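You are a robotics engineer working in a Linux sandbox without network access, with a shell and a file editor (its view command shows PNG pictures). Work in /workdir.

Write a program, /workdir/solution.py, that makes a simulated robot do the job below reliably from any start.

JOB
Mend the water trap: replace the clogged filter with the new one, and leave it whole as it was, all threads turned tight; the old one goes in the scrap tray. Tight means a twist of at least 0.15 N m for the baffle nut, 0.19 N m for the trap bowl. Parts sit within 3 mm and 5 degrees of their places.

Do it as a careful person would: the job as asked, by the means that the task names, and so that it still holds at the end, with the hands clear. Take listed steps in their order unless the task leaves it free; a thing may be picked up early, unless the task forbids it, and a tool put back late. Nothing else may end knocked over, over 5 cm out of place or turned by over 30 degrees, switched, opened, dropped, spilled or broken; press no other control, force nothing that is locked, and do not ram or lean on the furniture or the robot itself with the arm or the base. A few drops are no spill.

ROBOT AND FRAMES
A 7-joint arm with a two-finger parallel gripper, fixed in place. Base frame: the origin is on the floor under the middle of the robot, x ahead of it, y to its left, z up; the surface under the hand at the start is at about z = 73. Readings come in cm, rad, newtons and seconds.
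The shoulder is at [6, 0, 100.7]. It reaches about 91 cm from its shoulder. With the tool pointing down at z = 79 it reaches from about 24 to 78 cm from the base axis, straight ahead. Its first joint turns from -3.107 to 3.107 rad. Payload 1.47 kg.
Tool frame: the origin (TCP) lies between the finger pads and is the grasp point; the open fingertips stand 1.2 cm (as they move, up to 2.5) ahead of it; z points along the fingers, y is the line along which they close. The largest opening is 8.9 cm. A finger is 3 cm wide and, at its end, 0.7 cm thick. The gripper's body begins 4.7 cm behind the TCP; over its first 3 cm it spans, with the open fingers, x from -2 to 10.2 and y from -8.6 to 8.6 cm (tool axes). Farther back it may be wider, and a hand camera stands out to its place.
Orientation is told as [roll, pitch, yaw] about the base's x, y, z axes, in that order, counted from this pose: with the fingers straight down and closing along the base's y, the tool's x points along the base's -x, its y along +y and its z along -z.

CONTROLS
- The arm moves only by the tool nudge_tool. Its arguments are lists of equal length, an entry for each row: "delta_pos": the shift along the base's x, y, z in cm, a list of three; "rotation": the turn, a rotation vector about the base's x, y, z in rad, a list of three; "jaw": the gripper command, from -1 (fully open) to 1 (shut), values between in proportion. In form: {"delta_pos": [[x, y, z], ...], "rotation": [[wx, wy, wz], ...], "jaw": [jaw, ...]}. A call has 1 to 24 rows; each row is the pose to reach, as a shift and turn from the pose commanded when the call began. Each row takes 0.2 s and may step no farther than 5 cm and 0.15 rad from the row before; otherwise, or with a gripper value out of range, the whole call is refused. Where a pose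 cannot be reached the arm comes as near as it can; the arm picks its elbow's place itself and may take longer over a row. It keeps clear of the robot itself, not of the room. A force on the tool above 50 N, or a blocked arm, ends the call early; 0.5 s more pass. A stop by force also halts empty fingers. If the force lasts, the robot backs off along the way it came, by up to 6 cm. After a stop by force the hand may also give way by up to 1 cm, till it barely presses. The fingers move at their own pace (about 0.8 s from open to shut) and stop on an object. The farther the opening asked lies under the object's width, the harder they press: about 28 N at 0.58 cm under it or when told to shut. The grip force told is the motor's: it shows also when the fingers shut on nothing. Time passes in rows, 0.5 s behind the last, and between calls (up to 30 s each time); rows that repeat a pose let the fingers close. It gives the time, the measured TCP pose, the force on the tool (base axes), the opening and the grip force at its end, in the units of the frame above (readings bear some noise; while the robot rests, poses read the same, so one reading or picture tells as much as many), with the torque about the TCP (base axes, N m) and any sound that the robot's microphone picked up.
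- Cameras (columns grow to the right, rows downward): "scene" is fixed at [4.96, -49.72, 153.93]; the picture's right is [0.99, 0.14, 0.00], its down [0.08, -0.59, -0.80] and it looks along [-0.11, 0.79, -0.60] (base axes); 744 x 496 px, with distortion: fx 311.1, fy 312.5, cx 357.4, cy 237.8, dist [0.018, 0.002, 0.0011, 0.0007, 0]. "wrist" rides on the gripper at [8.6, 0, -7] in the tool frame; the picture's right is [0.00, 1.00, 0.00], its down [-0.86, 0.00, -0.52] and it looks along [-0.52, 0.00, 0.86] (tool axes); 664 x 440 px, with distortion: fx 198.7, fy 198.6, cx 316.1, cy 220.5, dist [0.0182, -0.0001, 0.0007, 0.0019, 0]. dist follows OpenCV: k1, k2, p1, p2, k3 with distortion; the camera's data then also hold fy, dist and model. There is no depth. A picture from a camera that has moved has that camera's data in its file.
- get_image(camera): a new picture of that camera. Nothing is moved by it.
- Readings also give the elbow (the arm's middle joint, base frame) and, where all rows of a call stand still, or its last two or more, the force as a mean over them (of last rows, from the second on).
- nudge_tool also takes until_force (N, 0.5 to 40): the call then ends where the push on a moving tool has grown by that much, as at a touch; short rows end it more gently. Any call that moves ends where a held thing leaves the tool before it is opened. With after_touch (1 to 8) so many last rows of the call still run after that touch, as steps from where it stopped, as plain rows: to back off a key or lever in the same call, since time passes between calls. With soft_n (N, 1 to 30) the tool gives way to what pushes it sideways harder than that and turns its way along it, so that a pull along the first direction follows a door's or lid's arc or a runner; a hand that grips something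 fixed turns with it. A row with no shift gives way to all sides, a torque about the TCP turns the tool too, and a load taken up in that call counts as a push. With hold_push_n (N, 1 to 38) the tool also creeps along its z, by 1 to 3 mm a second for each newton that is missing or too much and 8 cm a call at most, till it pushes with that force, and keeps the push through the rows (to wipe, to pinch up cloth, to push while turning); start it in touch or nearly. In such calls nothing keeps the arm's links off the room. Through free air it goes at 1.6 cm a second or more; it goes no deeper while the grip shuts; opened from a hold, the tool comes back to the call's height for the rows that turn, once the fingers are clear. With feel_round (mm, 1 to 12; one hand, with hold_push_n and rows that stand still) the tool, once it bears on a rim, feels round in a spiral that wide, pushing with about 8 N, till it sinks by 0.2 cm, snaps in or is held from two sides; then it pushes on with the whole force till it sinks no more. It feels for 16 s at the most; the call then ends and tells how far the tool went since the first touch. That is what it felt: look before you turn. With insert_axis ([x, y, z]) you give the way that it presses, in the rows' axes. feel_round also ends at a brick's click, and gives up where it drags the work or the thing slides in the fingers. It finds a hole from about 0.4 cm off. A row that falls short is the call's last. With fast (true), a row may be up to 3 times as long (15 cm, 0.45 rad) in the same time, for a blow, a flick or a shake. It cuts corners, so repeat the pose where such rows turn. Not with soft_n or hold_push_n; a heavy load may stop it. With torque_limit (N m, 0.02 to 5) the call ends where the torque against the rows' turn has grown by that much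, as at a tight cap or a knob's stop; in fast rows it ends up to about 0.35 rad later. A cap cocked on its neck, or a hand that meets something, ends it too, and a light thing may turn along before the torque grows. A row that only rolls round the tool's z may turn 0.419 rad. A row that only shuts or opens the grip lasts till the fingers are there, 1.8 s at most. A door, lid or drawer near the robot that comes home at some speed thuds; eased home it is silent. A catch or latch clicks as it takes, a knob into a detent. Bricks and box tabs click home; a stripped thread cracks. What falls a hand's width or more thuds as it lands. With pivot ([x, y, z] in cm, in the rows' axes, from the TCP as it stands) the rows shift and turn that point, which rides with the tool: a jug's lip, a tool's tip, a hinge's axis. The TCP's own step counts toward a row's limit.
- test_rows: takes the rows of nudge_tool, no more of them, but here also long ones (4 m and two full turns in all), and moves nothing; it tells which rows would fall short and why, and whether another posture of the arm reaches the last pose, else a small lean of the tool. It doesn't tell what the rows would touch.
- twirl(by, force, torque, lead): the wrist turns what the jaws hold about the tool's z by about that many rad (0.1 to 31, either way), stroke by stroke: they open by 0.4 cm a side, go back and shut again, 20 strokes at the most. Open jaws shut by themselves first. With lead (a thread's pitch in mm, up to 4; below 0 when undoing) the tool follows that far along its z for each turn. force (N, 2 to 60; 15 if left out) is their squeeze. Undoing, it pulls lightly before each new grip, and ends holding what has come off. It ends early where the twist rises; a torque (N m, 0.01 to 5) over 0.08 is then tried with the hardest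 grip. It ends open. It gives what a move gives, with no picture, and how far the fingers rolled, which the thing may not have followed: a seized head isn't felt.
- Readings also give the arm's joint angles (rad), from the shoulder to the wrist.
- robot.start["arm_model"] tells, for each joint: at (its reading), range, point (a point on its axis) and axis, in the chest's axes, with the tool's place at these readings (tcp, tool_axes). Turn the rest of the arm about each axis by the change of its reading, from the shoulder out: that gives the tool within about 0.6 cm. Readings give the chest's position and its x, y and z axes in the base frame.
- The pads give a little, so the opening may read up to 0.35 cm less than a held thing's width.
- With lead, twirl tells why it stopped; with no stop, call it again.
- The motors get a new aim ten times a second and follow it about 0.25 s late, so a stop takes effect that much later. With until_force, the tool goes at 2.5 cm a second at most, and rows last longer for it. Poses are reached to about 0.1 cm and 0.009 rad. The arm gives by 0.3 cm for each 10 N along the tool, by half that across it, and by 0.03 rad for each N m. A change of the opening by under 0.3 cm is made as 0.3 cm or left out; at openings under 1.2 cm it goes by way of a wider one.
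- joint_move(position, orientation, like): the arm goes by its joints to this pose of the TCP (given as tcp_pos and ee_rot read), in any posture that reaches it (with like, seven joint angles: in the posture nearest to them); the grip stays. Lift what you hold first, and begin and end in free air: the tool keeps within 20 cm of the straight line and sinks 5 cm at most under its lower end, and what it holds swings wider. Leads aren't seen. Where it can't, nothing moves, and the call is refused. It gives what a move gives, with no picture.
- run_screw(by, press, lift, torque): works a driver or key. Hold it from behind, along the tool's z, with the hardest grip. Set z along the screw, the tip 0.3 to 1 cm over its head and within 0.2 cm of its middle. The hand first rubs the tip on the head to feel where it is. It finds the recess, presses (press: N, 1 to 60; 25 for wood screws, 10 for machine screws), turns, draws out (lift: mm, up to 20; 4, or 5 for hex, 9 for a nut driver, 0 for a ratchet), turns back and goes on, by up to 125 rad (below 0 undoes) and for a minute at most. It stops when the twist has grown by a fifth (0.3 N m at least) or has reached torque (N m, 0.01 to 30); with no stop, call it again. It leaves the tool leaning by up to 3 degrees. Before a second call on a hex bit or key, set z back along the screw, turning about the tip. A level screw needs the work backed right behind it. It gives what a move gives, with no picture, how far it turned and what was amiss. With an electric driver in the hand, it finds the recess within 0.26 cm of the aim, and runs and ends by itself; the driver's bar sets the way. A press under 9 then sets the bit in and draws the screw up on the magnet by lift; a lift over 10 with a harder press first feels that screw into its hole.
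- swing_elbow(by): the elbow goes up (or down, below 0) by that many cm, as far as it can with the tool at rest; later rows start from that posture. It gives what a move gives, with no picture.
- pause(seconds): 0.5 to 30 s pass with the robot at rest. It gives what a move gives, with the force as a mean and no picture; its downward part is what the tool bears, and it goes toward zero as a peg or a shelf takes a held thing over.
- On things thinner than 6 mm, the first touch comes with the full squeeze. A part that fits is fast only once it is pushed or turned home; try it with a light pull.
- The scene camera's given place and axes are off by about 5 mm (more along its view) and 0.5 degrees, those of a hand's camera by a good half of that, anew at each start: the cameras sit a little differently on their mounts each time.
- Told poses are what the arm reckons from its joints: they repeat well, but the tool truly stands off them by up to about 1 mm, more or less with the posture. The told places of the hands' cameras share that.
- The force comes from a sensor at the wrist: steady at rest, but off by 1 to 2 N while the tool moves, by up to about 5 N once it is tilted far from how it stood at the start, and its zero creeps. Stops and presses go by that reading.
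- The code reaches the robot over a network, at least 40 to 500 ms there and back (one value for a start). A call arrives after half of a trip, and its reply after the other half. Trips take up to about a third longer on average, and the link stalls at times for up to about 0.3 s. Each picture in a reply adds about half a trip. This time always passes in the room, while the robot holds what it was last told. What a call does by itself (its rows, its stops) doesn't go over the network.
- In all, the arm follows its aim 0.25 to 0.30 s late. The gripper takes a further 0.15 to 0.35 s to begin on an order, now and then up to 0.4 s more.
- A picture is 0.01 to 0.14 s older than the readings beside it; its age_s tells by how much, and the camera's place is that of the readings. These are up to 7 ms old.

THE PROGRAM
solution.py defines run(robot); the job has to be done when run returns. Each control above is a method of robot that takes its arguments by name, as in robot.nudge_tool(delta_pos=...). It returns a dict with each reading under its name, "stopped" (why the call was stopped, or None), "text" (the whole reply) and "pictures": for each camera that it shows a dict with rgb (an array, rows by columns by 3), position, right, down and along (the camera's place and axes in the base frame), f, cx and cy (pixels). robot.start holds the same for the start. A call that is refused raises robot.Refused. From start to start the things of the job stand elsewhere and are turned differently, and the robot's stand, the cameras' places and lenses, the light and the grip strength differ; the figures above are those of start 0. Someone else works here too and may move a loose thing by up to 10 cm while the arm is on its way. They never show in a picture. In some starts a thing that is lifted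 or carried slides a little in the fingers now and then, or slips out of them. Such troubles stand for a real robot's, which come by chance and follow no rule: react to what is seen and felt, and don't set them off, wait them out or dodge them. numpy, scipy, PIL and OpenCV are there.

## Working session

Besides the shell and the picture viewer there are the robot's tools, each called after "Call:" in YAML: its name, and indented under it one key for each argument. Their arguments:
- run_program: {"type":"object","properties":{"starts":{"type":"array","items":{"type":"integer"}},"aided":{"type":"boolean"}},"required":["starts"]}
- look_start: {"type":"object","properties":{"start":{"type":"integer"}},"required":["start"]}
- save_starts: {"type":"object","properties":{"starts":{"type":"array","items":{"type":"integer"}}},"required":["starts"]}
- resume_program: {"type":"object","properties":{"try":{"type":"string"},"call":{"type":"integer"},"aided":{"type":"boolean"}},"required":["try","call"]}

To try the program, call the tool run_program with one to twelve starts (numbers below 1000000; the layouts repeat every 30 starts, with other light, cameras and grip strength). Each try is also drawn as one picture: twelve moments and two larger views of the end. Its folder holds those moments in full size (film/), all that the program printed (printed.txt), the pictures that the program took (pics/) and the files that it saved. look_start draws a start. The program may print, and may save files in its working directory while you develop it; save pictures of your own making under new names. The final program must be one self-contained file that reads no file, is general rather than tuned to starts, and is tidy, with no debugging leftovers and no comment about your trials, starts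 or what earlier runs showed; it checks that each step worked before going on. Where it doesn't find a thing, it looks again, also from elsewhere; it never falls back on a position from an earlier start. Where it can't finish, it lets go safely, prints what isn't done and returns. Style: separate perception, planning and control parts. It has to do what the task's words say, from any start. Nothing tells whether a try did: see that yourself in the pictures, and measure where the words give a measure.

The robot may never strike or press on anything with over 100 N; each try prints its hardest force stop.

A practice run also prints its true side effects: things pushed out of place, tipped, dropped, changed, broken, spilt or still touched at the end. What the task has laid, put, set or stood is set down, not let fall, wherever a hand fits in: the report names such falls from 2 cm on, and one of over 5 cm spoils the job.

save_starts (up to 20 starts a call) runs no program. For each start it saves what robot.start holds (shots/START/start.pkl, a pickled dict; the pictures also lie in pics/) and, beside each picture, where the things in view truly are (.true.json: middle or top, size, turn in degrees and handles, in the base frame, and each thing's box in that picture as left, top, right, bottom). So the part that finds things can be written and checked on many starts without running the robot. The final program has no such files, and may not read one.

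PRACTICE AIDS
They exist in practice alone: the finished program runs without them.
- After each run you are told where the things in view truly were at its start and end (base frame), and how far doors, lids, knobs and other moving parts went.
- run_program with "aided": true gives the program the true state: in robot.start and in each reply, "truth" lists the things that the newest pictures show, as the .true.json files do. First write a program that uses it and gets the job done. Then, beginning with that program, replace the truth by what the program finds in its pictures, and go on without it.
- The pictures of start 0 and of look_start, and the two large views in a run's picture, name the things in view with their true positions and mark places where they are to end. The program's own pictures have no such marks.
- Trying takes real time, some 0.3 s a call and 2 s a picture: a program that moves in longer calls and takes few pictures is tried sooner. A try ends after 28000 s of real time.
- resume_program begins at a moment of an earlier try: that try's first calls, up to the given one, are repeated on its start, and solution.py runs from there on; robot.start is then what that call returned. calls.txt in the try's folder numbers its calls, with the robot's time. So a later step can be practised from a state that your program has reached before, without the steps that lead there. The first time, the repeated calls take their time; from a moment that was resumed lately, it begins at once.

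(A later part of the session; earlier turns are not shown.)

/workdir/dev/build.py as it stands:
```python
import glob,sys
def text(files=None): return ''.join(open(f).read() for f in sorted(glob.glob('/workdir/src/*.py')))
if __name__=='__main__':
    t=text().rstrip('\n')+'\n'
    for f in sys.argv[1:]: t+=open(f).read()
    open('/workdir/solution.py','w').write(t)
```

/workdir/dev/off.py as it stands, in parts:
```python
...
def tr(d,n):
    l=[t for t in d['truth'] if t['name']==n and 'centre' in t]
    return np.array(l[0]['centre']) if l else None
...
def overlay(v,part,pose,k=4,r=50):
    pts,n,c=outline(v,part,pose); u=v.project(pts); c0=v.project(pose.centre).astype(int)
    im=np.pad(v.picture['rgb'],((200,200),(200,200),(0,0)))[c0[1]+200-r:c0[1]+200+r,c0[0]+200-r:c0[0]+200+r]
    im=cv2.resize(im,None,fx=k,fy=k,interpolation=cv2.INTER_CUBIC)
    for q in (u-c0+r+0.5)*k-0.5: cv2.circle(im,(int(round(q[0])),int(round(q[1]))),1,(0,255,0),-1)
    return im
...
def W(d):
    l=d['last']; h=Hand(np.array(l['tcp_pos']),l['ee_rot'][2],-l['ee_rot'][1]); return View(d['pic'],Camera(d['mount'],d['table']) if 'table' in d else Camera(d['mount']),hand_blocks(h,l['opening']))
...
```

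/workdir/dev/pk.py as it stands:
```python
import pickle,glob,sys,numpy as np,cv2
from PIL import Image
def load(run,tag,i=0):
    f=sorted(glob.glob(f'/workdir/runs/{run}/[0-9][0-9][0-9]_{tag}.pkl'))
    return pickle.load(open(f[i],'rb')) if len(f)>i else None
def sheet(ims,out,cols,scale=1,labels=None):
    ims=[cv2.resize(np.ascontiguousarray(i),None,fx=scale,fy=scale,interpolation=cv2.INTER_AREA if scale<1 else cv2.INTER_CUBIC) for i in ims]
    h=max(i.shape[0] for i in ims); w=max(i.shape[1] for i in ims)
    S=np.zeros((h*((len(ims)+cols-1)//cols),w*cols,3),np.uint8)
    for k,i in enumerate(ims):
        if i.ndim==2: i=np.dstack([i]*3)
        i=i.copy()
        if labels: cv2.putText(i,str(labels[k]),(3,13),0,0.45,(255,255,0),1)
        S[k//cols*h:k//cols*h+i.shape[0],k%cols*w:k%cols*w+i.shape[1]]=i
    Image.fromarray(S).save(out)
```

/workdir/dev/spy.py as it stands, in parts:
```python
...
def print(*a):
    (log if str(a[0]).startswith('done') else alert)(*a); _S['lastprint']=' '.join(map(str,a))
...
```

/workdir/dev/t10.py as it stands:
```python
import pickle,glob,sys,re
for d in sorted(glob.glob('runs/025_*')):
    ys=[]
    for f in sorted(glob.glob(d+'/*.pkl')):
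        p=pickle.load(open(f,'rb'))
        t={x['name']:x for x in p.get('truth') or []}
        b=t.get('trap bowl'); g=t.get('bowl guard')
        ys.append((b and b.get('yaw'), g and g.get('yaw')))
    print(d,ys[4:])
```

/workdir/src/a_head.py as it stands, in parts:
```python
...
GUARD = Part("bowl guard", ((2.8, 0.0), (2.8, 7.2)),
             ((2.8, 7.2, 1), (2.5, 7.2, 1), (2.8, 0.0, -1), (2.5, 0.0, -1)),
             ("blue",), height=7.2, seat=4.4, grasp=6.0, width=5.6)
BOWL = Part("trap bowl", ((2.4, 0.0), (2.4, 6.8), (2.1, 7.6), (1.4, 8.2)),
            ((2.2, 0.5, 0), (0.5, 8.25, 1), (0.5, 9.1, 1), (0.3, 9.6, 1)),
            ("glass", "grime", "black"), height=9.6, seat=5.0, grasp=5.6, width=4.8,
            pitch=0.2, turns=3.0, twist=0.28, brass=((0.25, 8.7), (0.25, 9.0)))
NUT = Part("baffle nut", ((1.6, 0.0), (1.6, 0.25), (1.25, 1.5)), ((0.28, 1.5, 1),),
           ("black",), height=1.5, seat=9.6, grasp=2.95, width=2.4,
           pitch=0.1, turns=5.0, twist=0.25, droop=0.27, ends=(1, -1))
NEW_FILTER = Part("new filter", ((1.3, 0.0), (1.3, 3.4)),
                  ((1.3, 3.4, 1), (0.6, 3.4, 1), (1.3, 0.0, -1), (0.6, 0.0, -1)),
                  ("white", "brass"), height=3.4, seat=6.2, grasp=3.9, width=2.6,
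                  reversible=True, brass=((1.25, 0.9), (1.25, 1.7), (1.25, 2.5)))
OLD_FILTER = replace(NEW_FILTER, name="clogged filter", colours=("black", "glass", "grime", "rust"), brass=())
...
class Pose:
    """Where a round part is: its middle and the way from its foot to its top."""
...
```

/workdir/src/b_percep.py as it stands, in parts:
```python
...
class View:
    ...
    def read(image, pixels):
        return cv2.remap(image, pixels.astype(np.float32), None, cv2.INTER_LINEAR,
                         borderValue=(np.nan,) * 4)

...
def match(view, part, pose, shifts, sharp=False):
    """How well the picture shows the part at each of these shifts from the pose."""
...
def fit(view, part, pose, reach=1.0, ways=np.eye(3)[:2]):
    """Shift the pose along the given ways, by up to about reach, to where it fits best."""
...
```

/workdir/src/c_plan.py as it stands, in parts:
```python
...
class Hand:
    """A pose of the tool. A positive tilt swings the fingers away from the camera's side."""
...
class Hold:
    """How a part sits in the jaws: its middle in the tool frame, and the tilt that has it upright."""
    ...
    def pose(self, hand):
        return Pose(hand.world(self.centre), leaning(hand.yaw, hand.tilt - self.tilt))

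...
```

```bash
cd /workdir; cat src/b_percep.py; cat dev/off.py
```

```text
# ======================================================================================
# Perception
# ======================================================================================

# Middle and spread of each colour, as log(green), log(red/green) and log(blue/green), all
# less the table's own values, which takes out the light and the camera's colour cast.
COLOURS = {
    "wood": ((-0.1, 0.0, 0.0), (0.4, 0.045, 0.06)),
    "red": ((-0.6, 0.45, 0.15), (0.6, 0.17, 0.12)),
    "blue": ((-0.6, -0.35, 0.62), (0.6, 0.14, 0.16)),
    "white": ((0.15, -0.13, 0.25), (0.2, 0.05, 0.07)),
    "brass": ((-0.6, 0.15, -0.6), (0.55, 0.13, 0.3)),
    "black": ((-1.2, -0.11, 0.28), (0.55, 0.06, 0.07)),
    "glass": ((-0.6, -0.1, 0.12), (0.25, 0.05, 0.06)),
    "grime": ((-1.1, 0.02, 0.1), (0.3, 0.07, 0.1)),
    "rust": ((-1.9, 0.27, 0.2), (0.3, 0.12, 0.12)),
}
CELL = 0.5
GRID = np.stack(np.meshgrid(np.arange(18, 106, CELL), np.arange(-50, 75, CELL), indexing="ij"), -1)


def grid_at(z):
    return np.dstack([GRID, np.full(GRID.shape[:2], z)])


def distance(xy):
    """How far each cell lies from a place."""
    return np.linalg.norm(GRID - xy[:2], axis=-1)


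def cell_of(xy):
    index = np.round((np.asarray(xy)[:2] - GRID[0, 0]) / CELL).astype(int)
    return tuple(np.clip(index, 0, np.array(GRID.shape[:2]) - 1))


def mean_seen(values, least=0.35):
    """Mean over the last axis of what is in view; 0 where too little is."""
    seen = np.isfinite(values).sum(-1)
    return np.nansum(values, -1) / np.maximum(seen, least * values.shape[-1])


@dataclass
class Camera:
    """What the pictures have taught about a camera: how it sits, and how the table looks to it."""
    mount: np.ndarray = field(default_factory=lambda: np.zeros(6))
    table: np.ndarray = field(default_factory=lambda: np.array([5.0, 0.13, -0.25]))


class View:
    """A picture with its camera. What is out of view or behind the hand reads as NaN."""

    def __init__(self, picture, camera, hand=()):
        self.picture = picture
        self.mount = camera.mount
        self.told_axes = np.array([picture[key] for key in ("right", "down", "along")], float)
        rgb = cv2.GaussianBlur(picture["rgb"].astype(np.float32), (0, 0), 0.8) + 2 + self.gaps(hand)[..., None]

        log = np.log(rgb)
        tone = np.dstack([log[..., 1], log[..., 0] - log[..., 1], log[..., 2] - log[..., 1]])
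        table = self.read(tone, self.project(grid_at(TABLE)[16:100:2, 60:200:2])).reshape(-1, 3)
        table = table[np.isfinite(table[:, 0])]
        if len(table) > 800:
            camera.table = np.median(table[table[:, 2] <= np.percentile(table[:, 2], 70)], 0)
        tone -= np.float32(camera.table)
        fits = {name: np.exp(-0.5 * (((tone - np.float32(mid)) / np.float32(spread)) ** 2).sum(-1))
                for name, (mid, spread) in COLOURS.items()}
        total = sum(fits.values()) + 1e-3
        self.colours = {name: fit / total for name, fit in fits.items()}

        light = cv2.blur(rgb.mean(-1), (3, 3))[..., None] + 25
        du, dv = (cv2.Sobel(rgb, -1, *d, scale=1 / 8) / light for d in ((1, 0), (0, 1)))
        self.edges = np.dstack([(du * du).mean(-1), (du * dv).mean(-1), (dv * dv).mean(-1)])

    @property
    def origin(self):
        return np.array(self.picture["position"]) + self.mount[:3] @ self.told_axes

    def project(self, points):
        axes = Rotation.from_rotvec(self.mount[3:]).as_matrix() @ self.told_axes
        local = (points - self.origin) @ axes.T
        depth = np.maximum(local[..., 2], 0.25 * np.linalg.norm(local, axis=-1))
        x, y = local[..., 0] / depth, local[..., 1] / depth
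        k1, k2, p1, p2, _ = self.picture.get("dist", (0,) * 5)
        r2 = x * x + y * y
        radial = 1 + k1 * r2 + k2 * r2 * r2
        u = x * radial + 2 * p1 * x * y + p2 * (r2 + 2 * x * x)
        v = y * radial + 2 * p2 * x * y + p1 * (r2 + 2 * y * y)
        f = self.picture["f"]
        return np.stack([self.picture["cx"] + f * u,
                         self.picture["cy"] + self.picture.get("fy", f) * v], -1)

    def gaps(self, pieces):
        """An image that is NaN where these convex pieces are, and 0 elsewhere."""
        gaps = np.zeros(self.picture["rgb"].shape[:2], np.float32)
        for piece in pieces:
            cv2.fillConvexPoly(gaps, cv2.convexHull(self.project(piece).astype(np.int32)), np.nan)
        return gaps

    def without(self, pieces):
        view, gaps = copy(self), self.gaps(pieces)
        view.colours = {name: share + gaps for name, share in self.colours.items()}
        view.edges = self.edges + gaps[..., None]
        return view

    @staticmethod
    def read(image, pixels):
        return cv2.remap(image, pixels.astype(np.float32), None, cv2.INTER_LINEAR,
                         borderValue=(np.nan,) * 4)

    def contrast(self, pixels, normals):
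        """How strongly the picture changes along these normals."""
        uu, uv, vv = np.moveaxis(self.read(self.edges, pixels), -1, 0)
        nu, nv = normals.T
        return np.sqrt(np.abs(uu * nu * nu + 2 * uv * nu * nv + vv * nv * nv))

    def colour(self, names):
        return sum(self.colours[name] for name in names)

    def from_above(self, names, z):
        """How much of these colours lies over each cell of the table, at height z."""
        return self.read(self.colour(names), self.project(grid_at(z)))


def outline(view, part, pose, count=60):
    """The part's edges as this view sees them: points, and the normals of their pictures.

    The first `count` points are the silhouette, with the normals pointing outward.
    """
    cloud = circles(part, pose, part.profile, 48).reshape(-1, 3)
    pixels = view.project(cloud).astype(np.float32)
    hull = cv2.convexHull(pixels, returnPoints=False)[:, 0]
    hull = np.append(hull, hull[0])
    run = np.append(0, np.cumsum(np.linalg.norm(np.diff(pixels[hull], axis=0), axis=1)))
    stops = np.linspace(0, run[-1], count, endpoint=False)
    loops = [np.stack([np.interp(stops, run, cloud[hull, k]) for k in range(3)], -1)]
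    eye = (view.origin - pose.centre) @ pose.axis + part.height / 2
    for radius, height, side in part.rings:
        if side * (eye - height) >= 0:
            points = max(8, int(0.5 * count * radius / part.radius))
            loops.append(circles(part, pose, [(radius, height)], points)[0])
    along = np.vstack([view.project(np.roll(loop, -1, 0)) - view.project(np.roll(loop, 1, 0))
                       for loop in loops])
    return np.vstack(loops), unit(along[:, ::-1] * [1, -1] + 1e-9), count


def match(view, part, pose, shifts, sharp=False):
    """How well the picture shows the part at each of these shifts from the pose."""
    points, normals, count = outline(view, part, pose)
    pixels = view.project(points + shifts[:, None])
    edge = mean_seen(np.sqrt(view.contrast(pixels, normals) / 0.1))
    if sharp:
        return edge
    per_cm = view.picture["f"] / np.linalg.norm(pose.centre - view.origin)
    step = normals[:count] * max(1.5, 0.4 * per_cm)
    colour = view.colour(part.colours)
    inside = view.read(colour, pixels[:, :count] - step)
    outside = view.read(colour, pixels[:, :count] + step)
    score = edge * mean_seen(inside * (1 - outside))
    return score * (0.2 + 1.2 * brass_share(view, part, pose, shifts)) if part.brass else score


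def brass_share(view, part, pose, shifts):
    """How much of what should show as brass does so; about a half if none of it faces the camera."""
    rings = circles(part, pose, part.brass, 12)
    facing = (unit(rings - rings.mean(1, keepdims=True)) * unit(view.origin - rings)).sum(-1)
    points, weights = rings.reshape(-1, 3), facing.clip(0).ravel() ** 2
    brass = view.read(view.colours["brass"], view.project(points + shifts[:, None]))
    return (np.nan_to_num(brass) @ weights + 0.05) / (np.isfinite(brass) @ weights + 0.1)


def fit(view, part, pose, reach=1.0, ways=np.eye(3)[:2]):
    """Shift the pose along the given ways, by up to about reach, to where it fits best."""
    ticks = np.linspace(-1, 1, 9)
    steps = np.stack(np.meshgrid(*[ticks] * len(ways)), -1).reshape(-1, len(ways)) @ ways
    grain = np.linalg.norm(pose.centre - view.origin) / view.picture["f"]
    while reach > 0.3 * grain:
        shifts = steps * reach
        best = np.argmax(match(view, part, pose, shifts, sharp=reach < 2.5 * grain))
        pose = Pose(pose.centre + shifts[best], pose.axis)
        reach /= 3
    return replace(pose, score=float(match(view, part, pose, np.zeros((1, 3)))[0]))


def edge_points(view, part, pose, reach):
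    """Points of the part's outline, the normals of their pictures, and the nearest real edges."""
    points, normals, _ = outline(view, part, pose, 120)
    pixels, offsets = view.project(points), np.linspace(-reach, reach, 25)[:, None]
    strength = np.nan_to_num(view.contrast(pixels + offsets[..., None] * normals, normals))
    found = (strength.max(0) > 0.03) & (np.abs(strength.argmax(0) - 12) < 11)
    weights = strength[:, found] ** 6
    offset = (weights * offsets).sum(0) / weights.sum(0)
    return points[found] - pose.centre, normals[found], pixels[found] + offset[:, None] * normals[found]


def calibrate(views, part, pose):
    """Fit the hand camera's mount, which the views share, and the place of a standing part.

    As the views are taken at several turns of the hand, the two can be told apart.
    """
    mount = views[0].mount
    doubt = np.array([0.3, 0.3, 0.5, 0.006, 0.006, 0.006])
    for reach in (1.0, 0.3, 0.0, 0.0):
        edges = [edge_points(view, part, fit(view, part, pose, reach, np.eye(3)), 2.0) for view in views]

        def misses(x):
            mount[:] = x[2:]
            centre = np.append(x[:2], pose.centre[2])
            return np.concatenate([((view.project(points + centre) - pixels) * normals).sum(-1) / 3
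                                   for view, (points, normals, pixels) in zip(views, edges)] + [x[2:] / doubt])

        best = least_squares(misses, np.append(pose.centre[:2], mount), x_scale=[0.3, 0.3, *doubt],
                             loss="soft_l1", f_scale=0.5).x
        mount[:] = best[2:]
        pose = Pose(np.append(best[:2], pose.centre[2]))
    return replace(pose, score=min(fit(view, part, pose, 0.0).score for view in views))


def merged(views, names, z):
    """The views' mean of these colours over each cell; 0 where no view sees the cell."""
    return mean_seen(np.dstack([view.from_above(names, z) for view in views]), 1e-3)


def blobs(views, part, z, allowed, count):
    """The likeliest places for a patch of the part's colours and size at height z."""
    share = merged(views, part.colours, z).astype(np.float32)
    size = 0.8 * part.radius / CELL
    share = cv2.GaussianBlur(share, (0, 0), size)
    xx, xy, yy = (cv2.Sobel(share, -1, *order, scale=size ** 2 / 4) for order in ((2, 0), (1, 1), (0, 2)))
    peak = -(xx + yy) / 2 - np.hypot((xx - yy) / 2, xy)   # the lesser curvature, which edges lack
    top = (peak == cv2.dilate(peak, np.ones((7, 7)))) & (peak > 0.03) & allowed
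    return GRID[top][np.argsort(-peak[top])[:count]]


def postures(part, xy, floor):
    """The ways that a part may rest at a place."""
    axes = [end * UP for end in part.ends]
    for angle in np.arange(0, np.pi * (2 if part in (BOWL, NUT) else 1), np.pi / 12):
        axes.append(np.cos(part.droop) * heading(angle) - np.sin(part.droop) * UP)
    return [resting(part, xy, floor, axis) for axis in axes]


def refine(view, part, pose, reach):
    """Fit the place of a resting part and, if it lies on its side, the way it points."""
    best = fit(view, part, pose, reach)
    for step in (0.16, 0.08, 0.04) if pose.quarters == 1 else ():
        axes = Rotation.from_euler("z", [[-step], [0.0], [step]]).apply(best.axis)
        tries = [fit(view, part, Pose(best.centre, axis), 0.3) for axis in axes]
        best = max(tries, key=lambda p: p.score + match(view, part, p, np.zeros((1, 3)), sharp=True)[0])
    return best


def slots(view, pose, height):
    """The dark streaks round the guard's near side at a height: their strength and their turn."""
    rings = circles(GUARD, pose, [(GUARD.radius, height + up) for up in (-0.25, 0.0, 0.25)], 180)
    out = unit(rings[1] - rings[1].mean(0))
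    to_eye = view.origin - rings[1]
    facing = (out * unit(to_eye - np.outer(to_eye @ pose.axis, pose.axis))).sum(-1) > 0.45
    blue = np.log(view.picture["rgb"][..., 2].astype(np.float32) + 8) + 0 * view.edges[..., 0]
    light = view.read(blue, view.project(rings)).mean(0)
    dark = np.nan_to_num(np.minimum(np.roll(light, 5), np.roll(light, -5)) - light).clip(0) * facing
    return dark.max(), np.angle(np.sum(dark ** 2 * np.exp(1j * SLOTS * direction(out.T)))) / SLOTS


def read_slots(views, pose):
    """Tell the guard's top from its foot, as its slots lie nearer the top, and read their turn."""
    top, foot = (sum(slots(view, pose, height)[0] for view in views) for height in (5.6, 1.6))
    spin = max(slots(view, pose, GUARD.height / 2) for view in views)[1]
    return replace(pose, axis=pose.axis if top >= foot else -pose.axis, spin=spin)


def identify(views, part, guesses, expected=None):
    """The pose near the guesses that best explains the views; where two show it, both have a say."""
    spot = guesses[0].centre[None, None]
    views = [view for view in views if np.isfinite(view.read(view.edges, view.project(spot))).all()]
    tries = [(fit(view, part, pose, 1.5), view) for view in views for pose in guesses]
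    tries.sort(key=lambda pair: -pair[0].score)
    found = [replace(guesses[0], score=0.0)]
    for pose, view in tries[:3] + [(expected, view) for view in views if expected]:
        pose = refine(view, part, pose, 0.6)
        others = [fit(other, part, pose, 0.6).score for other in views if other is not view]
        found.append(replace(pose, score=np.sqrt(pose.score * max(others, default=pose.score))))
    best = max(found, key=lambda p: p.score * (1.2 if expected and alike(part, p, expected) else 1.0))
    return read_slots(views, best) if part is GUARD and views else best


def alike(part, pose, other):
    along = pose.axis @ other.axis
    return (abs(along) if part.reversible else along) > 0.97 and np.linalg.norm(pose.centre - other.centre) < 1.0


def search(views, part, floors):
    """The part's best pose, or None if nothing has its colours.

    floors tells for each cell how high a part would rest there, or NaN where none can be.
    """
    places = blobs(views, part, np.nanmin(floors) + 0.6 * part.height, np.isfinite(floors), 5)
    found = [identify(views, part, postures(part, xy, floors[cell_of(xy)])) for xy in places]
    found = [pose for pose in found if np.isfinite(floors[cell_of(pose.centre)])]
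    return max(found, key=lambda pose: pose.score, default=None)


def best_board(layer, weight, yaws, bonus=0.0):
    """Where, and at which turn, a pattern weight(along, across) fits a map of the table best."""
    ticks = np.arange(-26, 26.1, CELL)
    x, y = np.meshgrid(ticks, ticks, indexing="ij")
    boards = []
    for yaw in yaws:
        kernel = weight(x * np.cos(yaw) + y * np.sin(yaw), y * np.cos(yaw) - x * np.sin(yaw))
        reply = cv2.filter2D(layer, -1, kernel / kernel[kernel > 0].sum(), borderType=cv2.BORDER_CONSTANT)
        cell = np.unravel_index(np.argmax(reply + bonus), reply.shape)
        boards.append(((reply + bonus)[cell], Board(GRID[cell], yaw, reply[cell])))
    return max(boards, key=lambda pair: pair[0])[1]


def find_tray(views):
    """The red tray, with its long side along its x, or None."""
    def weight(x, y):
        out = np.maximum(np.abs(x) - TRAY_SIZE[0] / 2, np.abs(y) - TRAY_SIZE[1] / 2)
        return np.clip(-out / CELL, -1, 1) * (np.abs(out) < 1.8)

    tray = best_board(merged(views, ("red",), TABLE + 0.8 * TRAY_SIZE[2]), weight, np.arange(0, np.pi, 0.08))
    return tray if tray.score > 0.4 else None


def find_leaflet(views):
    """The middle of the leaflet's lower edge, with its x toward its back, or None."""
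    def weight(x, y):
        half = LEAFLET_SIZE[0] / 2
        beside = (np.abs(y) > half + 1) & (np.abs(y) < half + 4) & (x > 0)
        return np.clip(x / CELL, -1, 1) * (np.abs(x) < 2) * ((np.abs(y) < half) * 1.0 - beside)

    layer = merged(views, ("white",), TABLE) - merged(views, ("wood",), TABLE)
    leaflet = best_board(layer, weight, np.arange(-0.8, 0.81, 0.04), bonus=-0.025 * np.abs(GRID[..., 0] - 65))
    return leaflet if leaflet.score > 0.9 else None


def find_cradle(views, xy):
    """The trap's cradle, whose turn shows by the brass ports on its two sides."""
    ports = merged(views, ("brass",), TABLE + 2.9) ** 3 * (np.abs(distance(xy) - 4.2) < 0.9)
    round_ = direction(np.moveaxis(GRID - xy, -1, 0))
    return Board(xy, np.angle(np.sum(ports * np.exp(2j * round_))) / 2 - QUARTER)


def is_bare(view, xy, radius):
    """Whether all that shows of the table round a place is wood."""
    wood = view.from_above(("wood",), TABLE)[distance(xy) < radius]
    return np.count_nonzero(wood < 0.3) * CELL ** 2 < 3.0


def bare_table(views):
    """For each cell, how far the table is seen to be bare all round it."""
    wood = np.nan_to_num(np.dstack([view.from_above(("wood",), TABLE) for view in views])).max(-1)
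    bare = cv2.medianBlur((wood > 0.5).astype(np.uint8), 3)
    return CELL * distance_transform_edt(np.pad(bare, 1))[1:-1, 1:-1]

import sys; sys.path.insert(0,'/workdir/dev')
from pk import *
import build
exec(compile(build.text(),'sol','exec'))
np.set_printoptions(precision=2,suppress=True,linewidth=200)
def tr(d,n):
    l=[t for t in d['truth'] if t['name']==n and 'centre' in t]
    return np.array(l[0]['centre']) if l else None
def handpieces(l):
    R=Rotation.from_euler('xyz',l['ee_rot']).as_matrix()@np.diag([-1,1,-1]); w=l['opening']/2
    tip=np.interp(2*w,[0,2.6,4.8,7,8.9],[2.38,2.47,2.28,1.83,1.22])+0.25
    P=[]
    for s in(-1,1):
        P.append([(x,s*y,z) for x in(-1.8,1.8) for y,z in[(w-0.25,tip),(w+1.2,tip),(w-0.25,tip-4),(w+2.4,tip-4)]])
        P.append([(x,s*y,z) for x in(-2.1,2.1) for y,z in[(w,tip-3.5),(w+2.6,tip-3.5),(min(w,1.5),-5),(w+5,-5)]])
    P.append([(x,y,z) for x in(-2.2,2.2) for y in(-7,7) for z in(-4.4,-5)]+[(3.5,y,-7) for y in(-7,7)])
    return [np.array(p)@R.T+l['tcp_pos'] for p in P]
def V(d,m=None): return View(d['pic'],Camera() if m is None else Camera(m),handpieces(d['last']) if d['pic']['rgb'].shape[0]==440 else ())
def overlay(v,part,pose,k=4,r=50):
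    pts,n,c=outline(v,part,pose); u=v.project(pts); c0=v.project(pose.centre).astype(int)
    im=np.pad(v.picture['rgb'],((200,200),(200,200),(0,0)))[c0[1]+200-r:c0[1]+200+r,c0[0]+200-r:c0[0]+200+r]
    im=cv2.resize(im,None,fx=k,fy=k,interpolation=cv2.INTER_CUBIC)
    for q in (u-c0+r+0.5)*k-0.5: cv2.circle(im,(int(round(q[0])),int(round(q[1]))),1,(0,255,0),-1)
    return im
PAL=dict(wood=(120,90,40),red=(255,0,0),blue=(0,60,255),white=(255,255,255),brass=(255,200,0),black=(150,0,200),glass=(0,200,120),grime=(255,120,160),rust=(120,40,0))
def classes(v): return np.nan_to_num(sum(v.colours[n][...,None]*np.array(PAL[n]) for n in v.colours),nan=60).astype(np.uint8)
def L(run,pat,i=0):
    f=sorted(glob.glob(f'/workdir/runs/{run}/*{pat}*.pkl')); return pickle.load(open(f[i],'rb'))
def W(d):
    l=d['last']; h=Hand(np.array(l['tcp_pos']),l['ee_rot'][2],-l['ee_rot'][1]); return View(d['pic'],Camera(d['mount'],d['table']) if 'table' in d else Camera(d['mount']),hand_blocks(h,l['opening']))
def crop(im,v,c,r=55,k=3):
    u=v.project(np.array(c,float)).astype(int)+200; return cv2.resize(np.pad(im,((200,200),(200,200),(0,0)))[u[1]-r:u[1]+r,u[0]-r:u[0]+r],None,fx=k,fy=k,interpolation=cv2.INTER_CUBIC)
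def both(d,c,r=55,k=3):
    v=W(d); return [crop(d['pic']['rgb'],v,c,r,k),crop(classes(v),v,c,r,k)]
```

```bash
cd /workdir; cat > dev/t12.py <<'E'
exec(open('/workdir/dev/off.py').read())
P={p.name:p for p in (GUARD,BOWL,NUT,OLD_FILTER,NEW_FILTER)}
ims=[]
for f in sorted(glob.glob('runs/022_*/*.pkl')):
    d=pickle.load(open(f,'rb'))
    if not d['hold'] or d['hold'][0] not in('bowl guard','trap bowl'): continue
    part=P[d['hold'][0]]; l=d['last']; h=Hand(np.array(l['tcp_pos']),l['ee_rot'][2],-l['ee_rot'][1])
    hold=Hold(part,d['hold'][1],d['hold'][2]); v=W(d); p=hold.pose(h)
    q=fit(v,part,Pose(p.centre-1.5*p.axis,p.axis),2.0,p.axis[None])
    t=tr(d,part.name)
    sc=match(v,part,p,-np.arange(0,3.6,0.5)[:,None]*p.axis)
    print(f[5:40],part.name,round((q.centre-p.centre)[2],2),round(q.score,2),'true',t is not None and round((t-p.centre)[2],2),sc)
    if len(ims)<8: ims.append(overlay(v,part,q,k=2,r=110))
Image.fromarray(np.vstack([np.hstack(ims[:4]),np.hstack(ims[4:8])])).save('dev/held.png')
E
python3 - <<'E'
import re
s=open('/workdir/dev/t12.py').read()
open('/workdir/dev/t12.py','w').write("from PIL import Image\n"+s)
E
python3 dev/t12.py
```

```text
022_start103/009_park.bowlguard-put bowl guard 0.06 1.25 true -0.01 [1.14 0.32 0.32 0.23 0.23 0.23 0.21 0.19]
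022_start103/012_park.trapbowl-put_ trap bowl -0.39 0.6 true -0.03 [0.53 0.61 0.07 0.04 0.03 0.03 0.03 0.04]
022_start106/009_park.bowlguard-put bowl guard 0.02 1.07 true -0.08 [1.06 0.37 0.37 0.25 0.22 0.2  0.23 0.23]
022_start106/012_park.trapbowl-put_ trap bowl -1.43 0.65 true -1.15 [0.07 0.24 0.51 0.55 0.38 0.09 0.06 0.04]
022_start107/009_park.bowlguard-put bowl guard 0.1 1.03 true 0.06 [0.8  0.32 0.33 0.22 0.21 0.19 0.22 0.22]
022_start107/012_park.trapbowl-put_ trap bowl -0.34 0.67 true 0.02 [0.61 0.45 0.05 0.03 0.03 0.03 0.03 0.03]
022_start112/009_park.bowlguard-put bowl guard 0.05 1.28 true 0.04 [1.21 0.31 0.29 0.22 0.2  0.2  0.19 0.22]
022_start112/012_park.trapbowl-put_ trap bowl 0.04 0.42 true -0.05 [0.48 0.53 0.14 0.05 0.03 0.03 0.03 0.04]
022_start113/009_park.bowlguard-put bowl guard 0.0 0.99 true -0.05 [0.99 0.39 0.39 0.29 0.24 0.21 0.21 0.21]
022_start113/012_park.trapbowl-put_ trap bowl -0.33 0.65 true 0.03 [0.58 0.42 0.06 0.03 0.03 0.03 0.03 0.03]
022_start114/009_park.bowlguard-put bowl guard 0.06 1.04 true -0.04 [0.95 0.33 0.33 0.23 0.23 0.2  0.22 0.21]
022_start114/012_park.trapbowl-put_ trap bowl -0.54 0.53 true 0.02 [0.64 0.67 0.06 0.03 0.03 0.03 0.03 0.03]
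022_start115/009_park.bowlguard-put bowl guard 0.09 1.04 true -0.05 [0.9  0.38 0.41 0.28 0.25 0.21 0.21 0.22]
022_start115/012_park.trapbowl-put_ trap bowl 0.06 0.47 true -0.1 [0.59 0.5  0.09 0.05 0.04 0.03 0.03 0.03]
022_start116/009_park.bowlguard-put bowl guard -0.05 1.27 true -0.17 [1.18 0.36 0.35 0.32 0.25 0.21 0.23 0.23]
022_start116/012_park.trapbowl-put_ trap bowl 0.02 0.63 true -0.03 [0.59 0.46 0.13 0.03 0.02 0.02 0.02 0.02]
022_start117/009_park.bowlguard-put bowl guard -0.07 1.13 true -0.09 [1.   0.4  0.33 0.27 0.23 0.23 0.23 0.22]
022_start117/012_park.trapbowl-put_ trap bowl 0.01 0.55 true -0.17 [0.55 0.52 0.12 0.07 0.04 0.03 0.03 0.03]
022_start118/009_park.bowlguard-put bowl guard 0.04 1.0 true -0.01 [0.95 0.36 0.39 0.3  0.27 0.26 0.26 0.26]
022_start118/012_park.trapbowl-put_ trap bowl 0.4 0.67 true 0.04 [0.55 0.37 0.04 0.03 0.03 0.03 0.03 0.03]
022_start119/009_park.bowlguard-put bowl guard -0.1 1.25 true -0.1 [1.01 0.44 0.39 0.36 0.26 0.26 0.24 0.24]
022_start119/012_park.trapbowl-put_ trap bowl -0.7 0.6 true -0.71 [0.3  0.45 0.56 0.37 0.07 0.04 0.03 0.04]
022_start120/014_park.bowlguard-put bowl guard 0.02 1.26 true -0.0 [1.26 0.33 0.29 0.21 0.2  0.19 0.22 0.22]
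022_start120/017_park.trapbowl-put_ trap bowl 0.04 0.53 true -0.02 [0.63 0.46 0.08 0.03 0.02 0.02 0.02 0.02]
```

```bash
cd /workdir; awk '/take_off.bowlguard/{c++} c==6' runs/025_start69/log.txt | cut -c1-230; echo; awk '/take_off.bowlguard/{c++} c==4' runs/025_start114/log.txt | cut -c1-200 | sed -n '/OPEN/,$p'
```

```text
 322.3 > take_off.bowlguard call 181
 322.3 >> sight_on_trap.bowlguard call 181
 322.3    = sight_on_trap Pose(centre=array([64.01, 30.  , 80.99]), axis=array([0., 0., 1.]), score=0.8159778985142128, spin=np.float64(-0.516253896182378))
 324.1      183 nudge 2  [64.11, 30.05, 91.36] [-0.003, -1.094] F [-0.24, -0.28, 0.02] M -0.01 o 7.2 q7 -1.545  
 325.1      184 nudge 2  [64.03, 30.03, 90.31] [-0.003, -1.094] F [-0.2, -0.3, 0.1] M 0.0 o 7.2 q7 -1.543  
 326.1      185 nudge 2  [64.04, 30.05, 90.43] [0.002, -1.094] F [-0.3, -0.4, 0.3] M 0.0 o 7.2 q7 -1.546  
 327.1      186 nudge 2  [64.04, 29.94, 90.42] [-0.004, -1.094] F [-0.6, -0.2, 0.1] M -0.01 o 7.2 q7 -1.545  
 330.7      187 nudge 15 {'until_force': 6} [63.97, 30.04, 83.4] [0.005, -1.094] F [-0.4, -0.2, -0.1] M 0.0 o 7.2 q7 -1.541  
 331.7      188 nudge 2  [63.97, 29.92, 83.35] [0.0, -1.094] F [-0.3, -0.3, 0.1] M 0.0 o 7.2 q7 -1.539  
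 332.7      189 nudge 2  [64.08, 30.03, 83.51] [-0.004, -1.095] F [-0.3, -0.3, -0.1] M 0.0 o 7.2 q7 -1.536  
 333.7      190 nudge 2  [63.95, 30.02, 83.36] [0.005, -1.095] F [-0.3, 0.0, -0.1] M -0.01 o 7.2 q7 -1.539  
 335.8      191 nudge 2  [63.98, 30.03, 83.39] [0.005, -1.095] F [-0.66, -0.32, 1.21] M 0.0 o 5.6 q7 -1.539  
 335.8 >> unsnap call 191
 339.0      192 nudge 13 {'until_force': 30} [63.98, 30.06, 83.85] [0.005, -1.095] F [-0.5, -0.5, -0.5] M 0.0 o 5.52 q7 -1.538  ['heard: pop']
 340.4      193 nudge 2  [63.98, 30.06, 83.85] [0.005, -1.095] F [-0.31, -0.32, -0.12] M 0.0 o 7.16 q7 -1.538  
 341.2      194 nudge 1  [63.98, 30.06, 83.85] [0.005, -1.095] F [-0.4, -0.3, 0.0] M 0.0 o 7.16 q7 -1.538  
 342.2      195 nudge 2  [63.98, 29.93, 83.62] [0.0, -1.085] F [-0.3, -0.5, 0.2] M 0.0 o 7.16 q7 -1.546  
 344.1      196 nudge 2  [63.98, 29.93, 83.62] [0.0, -1.085] F [-0.31, -0.31, 0.22] M 0.0 o 5.52 q7 -1.546  
 344.1 >> lift_off call 196
 349.5      197 nudge 24 {'until_force': 4} [64.01, 29.94, 95.37] [-0.004, -1.086] F [-0.1, -0.1, -1.1] M -0.01 o 5.52 q7 -1.548  
 349.5   in hand bowl guard [-0.07  0.01 -2.47] 1
 349.5 > lower_onto_trap.bowlguard call 197
 350.6      198 nudge 2  [63.99, 30.01, 95.32] [0.003, -1.085] F [-0.6, -0.4, -1.1] M -0.01 o 5.52 q7 -1.55  
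 351.6      199 nudge 2  [64.01, 30.04, 95.45] [-0.003, -1.086] F [-0.4, -0.2, -0.8] M -0.01 o 5.52 q7 -1.546  
 352.5      200 nudge 2  [64.02, 29.93, 95.44] [-0.003, -1.086] F [-0.3, -0.4, -0.7] M -0.01 o 5.52 q7 -1.548  
 357.9      201 nudge 24 {'until_force': 4} [64.02, 30.04, 88.16] [0.007, -1.086] F [0.0, 0.2, -0.7] M 0.0 o 5.52 q7 -1.559  
 362.0      202 nudge 19 {'until_force': 4} [64.0, 29.96, 83.62] [-0.004, -1.086] F [-0.5, -0.3, 0.0] M -0.01 o 5.52 q7 -1.55 in row 18: the force on the tool changed by as much  
 363.6      203 nudge 2  [64.0, 29.96, 83.62] [-0.004, -1.086] F [-0.35, -0.23, 0.05] M -0.01 o 7.16 q7 -1.55  
 365.0      204 nudge 4  [64.04, 30.02, 91.42] [-0.004, -1.086] F [-0.5, -0.4, -0.2] M -0.01 o 7.16 q7 -1.552  
 365.0 OPEN 5
 365.0 > snap_home call 204
 366.6      205 nudge 2  [64.03, 30.01, 91.4] [-0.004, -1.094] F [-0.54, -0.22, -0.14] M -0.01 o 5.16 q7 -1.543  
 367.8      206 nudge 3  [63.98, 29.99, 88.37] [0.005, -1.086] F [-0.5, -0.2, 0.1] M 0.0 o 5.16 q7 -1.553  
 370.6      207 nudge 15 {'until_force': 2} [64.0, 29.97, 87.03] [0.005, -1.094] F [-0.4, -0.3, 0.6] M 0.0 o 5.16 q7 -1.543 in row 11: the force on the tool changed by as much  
 371.8      208 nudge 3  [64.04, 29.99, 87.01] [0.003, -1.094] F [-0.98, -0.62, 3.9] M 0.0 o 5.2 q7 -1.543  
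 373.0      209 nudge 3  [64.07, 30.02, 86.99] [0.003, -1.094] F [-1.45, -1.09, 7.38] M 0.0 o 5.2 q7 -1.541  
 374.2      210 nudge 3  [64.07, 30.02, 86.97] [0.002, -1.094] F [-2.06, -1.53, 9.99] M 0.0 o 5.24 q7 -1.541  
 376.0      211 nudge 3  [64.09, 29.99, 86.82] [-0.003, -1.096] F [-4.23, -2.08, 13.58] M -0.02 o 5.48 q7 -1.536  
 377.2      212 nudge 3  [64.15, 30.07, 87.03] [-0.002, -1.098] F [-6.24, -2.64, 18.64] M -0.05 o 5.0 q7 -1.534  
 378.4      213 nudge 3  [64.15, 30.07, 87.02] [-0.002, -1.098] F [-6.13, -3.03, 22.07] M -0.03 o 5.0 q7 -1.534  
 380.5      214 nudge 3  [64.02, 29.97, 86.87] [-0.002, -1.093] F [-8.78, -4.49, 22.3] M -0.01 o 5.28 q7 -1.539 in row 3: the held thing left the tool; the commande 
 381.7      215 nudge 3  [64.11, 30.02, 86.88] [-0.005, -1.094] F [-1.73, -1.22, 8.33] M -0.01 o 5.28 q7 -1.536  
 382.9      216 nudge 3  [64.1, 29.99, 86.79] [-0.003, -1.093] F [-3.26, -1.25, 10.92] M -0.01 o 5.32 q7 -1.538  
 384.1      217 nudge 3  [64.07, 30.02, 86.74] [-0.005, -1.094] F [-4.22, -2.44, 13.89] M 0.01 o 5.36 q7 -1.536  
 385.3      218 nudge 3  [64.04, 30.03, 86.69] [-0.005, -1.094] F [-6.36, -2.89, 17.91] M -0.02 o 5.44 q7 -1.536  
 387.0      219 nudge 3  [64.04, 30.02, 86.64] [0.0, -1.095] F [-8.42, -3.83, 21.63] M -0.03 o 5.56 q7 -1.536  
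 388.2      220 nudge 3  [64.03, 30.0, 86.58] [-0.002, -1.094] F [-10.62, -5.65, 25.79] M -0.02 o 5.64 q7 -1.536  
 389.4      221 nudge 3  [63.99, 29.96, 86.48] [-0.002, -1.098] F [-13.47, -7.19, 28.96] M -0.1 o 5.8 q7 -1.532  ['heard: snap']
 390.6      222 nudge 3  [64.03, 29.96, 89.28] [0.002, -1.094] F [-0.3, -0.3, 0.4] M -0.01 o 5.24 q7 -1.538 in row 3: the held thing left the tool; the commande 
 390.6 ENDSNAP

 248.9 OPEN 3
 248.9 > snap_home call 147
 250.3      148 nudge 2  [69.06, 29.96, 91.41] [0.002, -1.143] F [-0.07, -0.59, 0.13] M 0.0 o 5.17 q7 -1.588  
 251.6      149 nudge 3  [68.98, 30.02, 88.27] [0.002, -1.126] F [0.0, -0.6, 0.3] M -0.01 o 5.17 q7 -1.609  
 252.6      150 nudge 2  [69.1, 29.9, 88.32] [0.002, -1.126] F [-0.3, -0.5, 0.4] M -0.01 o 5.17 q7 -1.609  
 253.6      151 nudge 2  [69.04, 29.97, 88.4] [-0.003, -1.133] F [0.2, -0.7, -0.2] M -0.01 o 5.17 q7 -1.599  
 256.4      152 nudge 15 {'until_force': 2} [69.06, 29.97, 87.0] [-0.003, -1.133] F [0.4, -0.3, 1.1] M 0.0 o 5.17 q7 -1.6 in row 11: the force on the tool changed by as much  
 257.6      153 nudge 3  [69.08, 29.98, 86.99] [-0.003, -1.133] F [-0.1, -0.56, 4.02] M 0.0 o 5.21 q7 -1.6  
 258.8      154 nudge 3  [69.1, 29.99, 86.96] [-0.003, -1.133] F [-0.94, -0.85, 7.35] M 0.0 o 5.24 q7 -1.6  
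 260.0      155 nudge 3  [69.12, 29.99, 86.92] [-0.003, -1.133] F [-1.33, -1.1, 9.92] M 0.0 o 5.24 q7 -1.599  
 262.1      156 nudge 3  [69.17, 30.03, 86.94] [0.002, -1.131] F [-3.45, -2.25, 14.09] M 0.0 o 5.21 q7 -1.602  
 264.8      157 nudge 3  [69.01, 30.02, 86.88] [-0.003, -1.129] F [-3.94, -2.44, 15.74] M -0.05 o 5.13 q7 -1.602  
 266.6      158 nudge 3  [69.0, 29.98, 86.92] [-0.002, -1.129] F [-5.39, -3.13, 15.76] M -0.01 o 4.98 q7 -1.6 in row 3: the held thing left the tool; the commande ['heard: snap']
 267.8      159 nudge 3  [69.04, 30.03, 91.12] [-0.005, -1.129] F [0.4, -0.1, -0.2] M -0.01 o 5.21 q7 -1.593  
 267.8 ENDSNAP
```

```bash
cd /workdir; cat dev/snap3.py; ls dev; grep -h "OPEN" runs/023_start69/log.txt runs/024_start69/log.txt; sed -i "s/runs\/025_\*/runs\/02[345]_*/" dev/t10.py; python3 dev/t10.py | python3 -c "
import sys,re
for l in sys.stdin:
    n,r=l.split(' ',1); print(n,[a[0] for a in eval(r)])"
```

```text
import glob,re,sys,collections
R=collections.defaultdict(dict)
for f in sorted(glob.glob(f'runs/{sys.argv[1]}*/log.txt')):
    t=open(f).read()
    for op,s in re.findall(r'OPEN (\S+)\n(.*?)ENDSNAP',t,re.S):
        rows=re.findall(r'nudge (\d+) .*?\[([-\d.]+), ([-\d.]+), ([-\d.]+)\] \[.*?\] F \[([-\d.]+), ([-\d.]+), ([-\d.]+)\] M (\S+) o (\S+) (.*)',s)
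        F=[float(r[6]) for r in rows]; O=[float(r[8]) for r in rows if float(r[6])>3]
        tog=any(b<a-0.1 for a,b in zip(O,O[1:-1])); M=max(abs(float(r[7])) for r in rows)
        R[op].setdefault(f[14:-8],[]).append(f"{max(F):.0f}{'*' if 'snap' in s else '!'}{'t' if tog else ' '}{'M' if M>0.12 else ' '}")
S=sorted({s for v in R.values() for s in v}); print(' '*16,*[f'{s:6}' for s in S])
for k in sorted(R): print(f'{k:16}',*[f"{' '.join(R[k].get(s,[''])):6}" for s in S])
M.pkl
T.pkl
build.py
cams.py
cs.py
drop.py
e1.py
e10.py
e2.py
e3.py
e4.py
e5.py
e6.py
e7.py
e8.py
e9.py
ed.py
held.png
lib.py
mont.py
off.py
p1.py
pk.py
pull.py
pull2.py
snap.py
snap2.py
snap3.py
spy.py
t1.py
t10.py
t11.py
t12.py
t2.py
t3.py
t4.py
t5.py
t6.py
t7.py
t8.py
t9.py
v.png
v1.py
v2.py
v3.py
v4.py
v5.py
v6.py
v7.py
x1.py
  51.7 OPEN 5.0
 111.1 OPEN 4.85
 178.6 OPEN 4.7
 305.5 OPEN 5.0
 379.8 OPEN 4.85
 445.4 OPEN 4.7
  55.2 OPEN 5.3_0.35_1
 126.5 OPEN 5.15_1.57_1
 188.9 OPEN 5.3_1.57_0
 248.7 OPEN 5.3_0.35_0
 313.6 OPEN 5.0_1.57_1
 372.7 OPEN 5.15_0.35_0
 434.4 OPEN 5.3_1.57_1
 503.3 OPEN 5.0_0.35_1
 572.2 OPEN 5.15_0.35_1
 629.9 OPEN 5.0_0.35_0
 687.6 OPEN 5.15_1.57_0
 749.2 OPEN 5.0_1.57_0
runs/023_start103 [-90.0, -90.0, -90.0, -90.0, -90.0, -90.0, -90.0]
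runs/023_start107 [-90.0, -90.0, -90.0, -90.0, -90.0, -90.0, -90.0]
runs/023_start114 [-90.0, -90.0, -90.0, -90.0, -90.0, -90.0, -90.0]
runs/023_start115 [-90.0, -90.0, -90.0, -90.0, -90.0, -89.0, -87.0]
runs/023_start117 [-90.0, -90.0, -90.0, -90.0, -90.0, -90.0, -90.0]
runs/023_start66 [-90.0, -90.0, -90.0, -90.0, -90.0, -90.0, -90.0]
runs/023_start69 [-90.0, -90.0, -90.0, -90.0, -90.0, -90.0, -90.0]
runs/023_start73 [-90.0, -90.0, -90.0, -90.0, -90.0, -90.0, -90.0, -90.0, -90.0, -90.0, -90.0, -90.0]
runs/024_start103 [-90.0, -90.0, -90.0, -90.0, -90.0, -90.0, -89.0, -89.0, -89.0, -89.0, -89.0, -89.0, -89.0]
runs/024_start107 [-90.0, -90.0, -89.0, -89.0, -88.0, -88.0, -88.0, -87.0, -87.0, -88.0, -88.0, -87.0, -87.0]
runs/024_start114 [-90.0, -90.0, -90.0, -90.0, -90.0, -90.0, -90.0, -90.0, -90.0, -90.0, -90.0, -90.0, -90.0]
runs/024_start115 [-90.0, -90.0, -90.0, -90.0, -90.0, -89.0, -89.0, -89.0, -89.0, -87.0, -87.0, -87.0, -87.0]
runs/024_start117 [-90.0, -90.0, -90.0, -90.0, -90.0, -90.0, -90.0, -90.0, -90.0, -90.0, -90.0, -90.0, -90.0]
runs/024_start66 [-90.0, -90.0, -90.0, -90.0, -90.0, -90.0, -90.0, -90.0, -90.0, -90.0, -90.0, -90.0, -90.0]
runs/024_start69 [-90.0, -90.0, -89.0, -89.0, -89.0, -89.0, -89.0, -88.0, -88.0, -88.0, -88.0, -88.0, -88.0]
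runs/024_start73 [-90.0, -90.0, -90.0, -90.0, -90.0, -90.0, -90.0, -90.0, -90.0, -90.0, -90.0, -90.0, -90.0, -90.0, -90.0, -90.0, -90.0, -90.0]
runs/025_start114 [-90.0, -90.0, -89.0, -89.0, -89.0, -88.0, -88.0, -88.0, -87.0]
runs/025_start115 [-90.0, -90.0, -90.0, -90.0, -90.0, -90.0, -90.0, -90.0, -90.0]
runs/025_start117 [-90.0, -90.0, -90.0, -90.0, -90.0, -90.0, -89.0, -89.0, -89.0]
runs/025_start36 [-90.0, -90.0, -90.0, -90.0, -90.0, -90.0, -90.0, -90.0, -90.0]
runs/025_start48 [-90.0, -90.0, -90.0, -90.0, -90.0, -90.0, -90.0, -90.0, -89.0]
runs/025_start66 [-90.0, -90.0, -90.0, -90.0, -90.0, -90.0, -90.0, -90.0, -90.0]
runs/025_start69 [-90.0, -90.0, -90.0, -90.0, -90.0, -90.0, -90.0, -81.0, -81.0]
runs/025_start73 [-90.0, -90.0, -90.0, -90.0, -90.0, -90.0, -90.0, -90.0, -90.0, -90.0, -90.0, -90.0, -90.0, -90.0]
```

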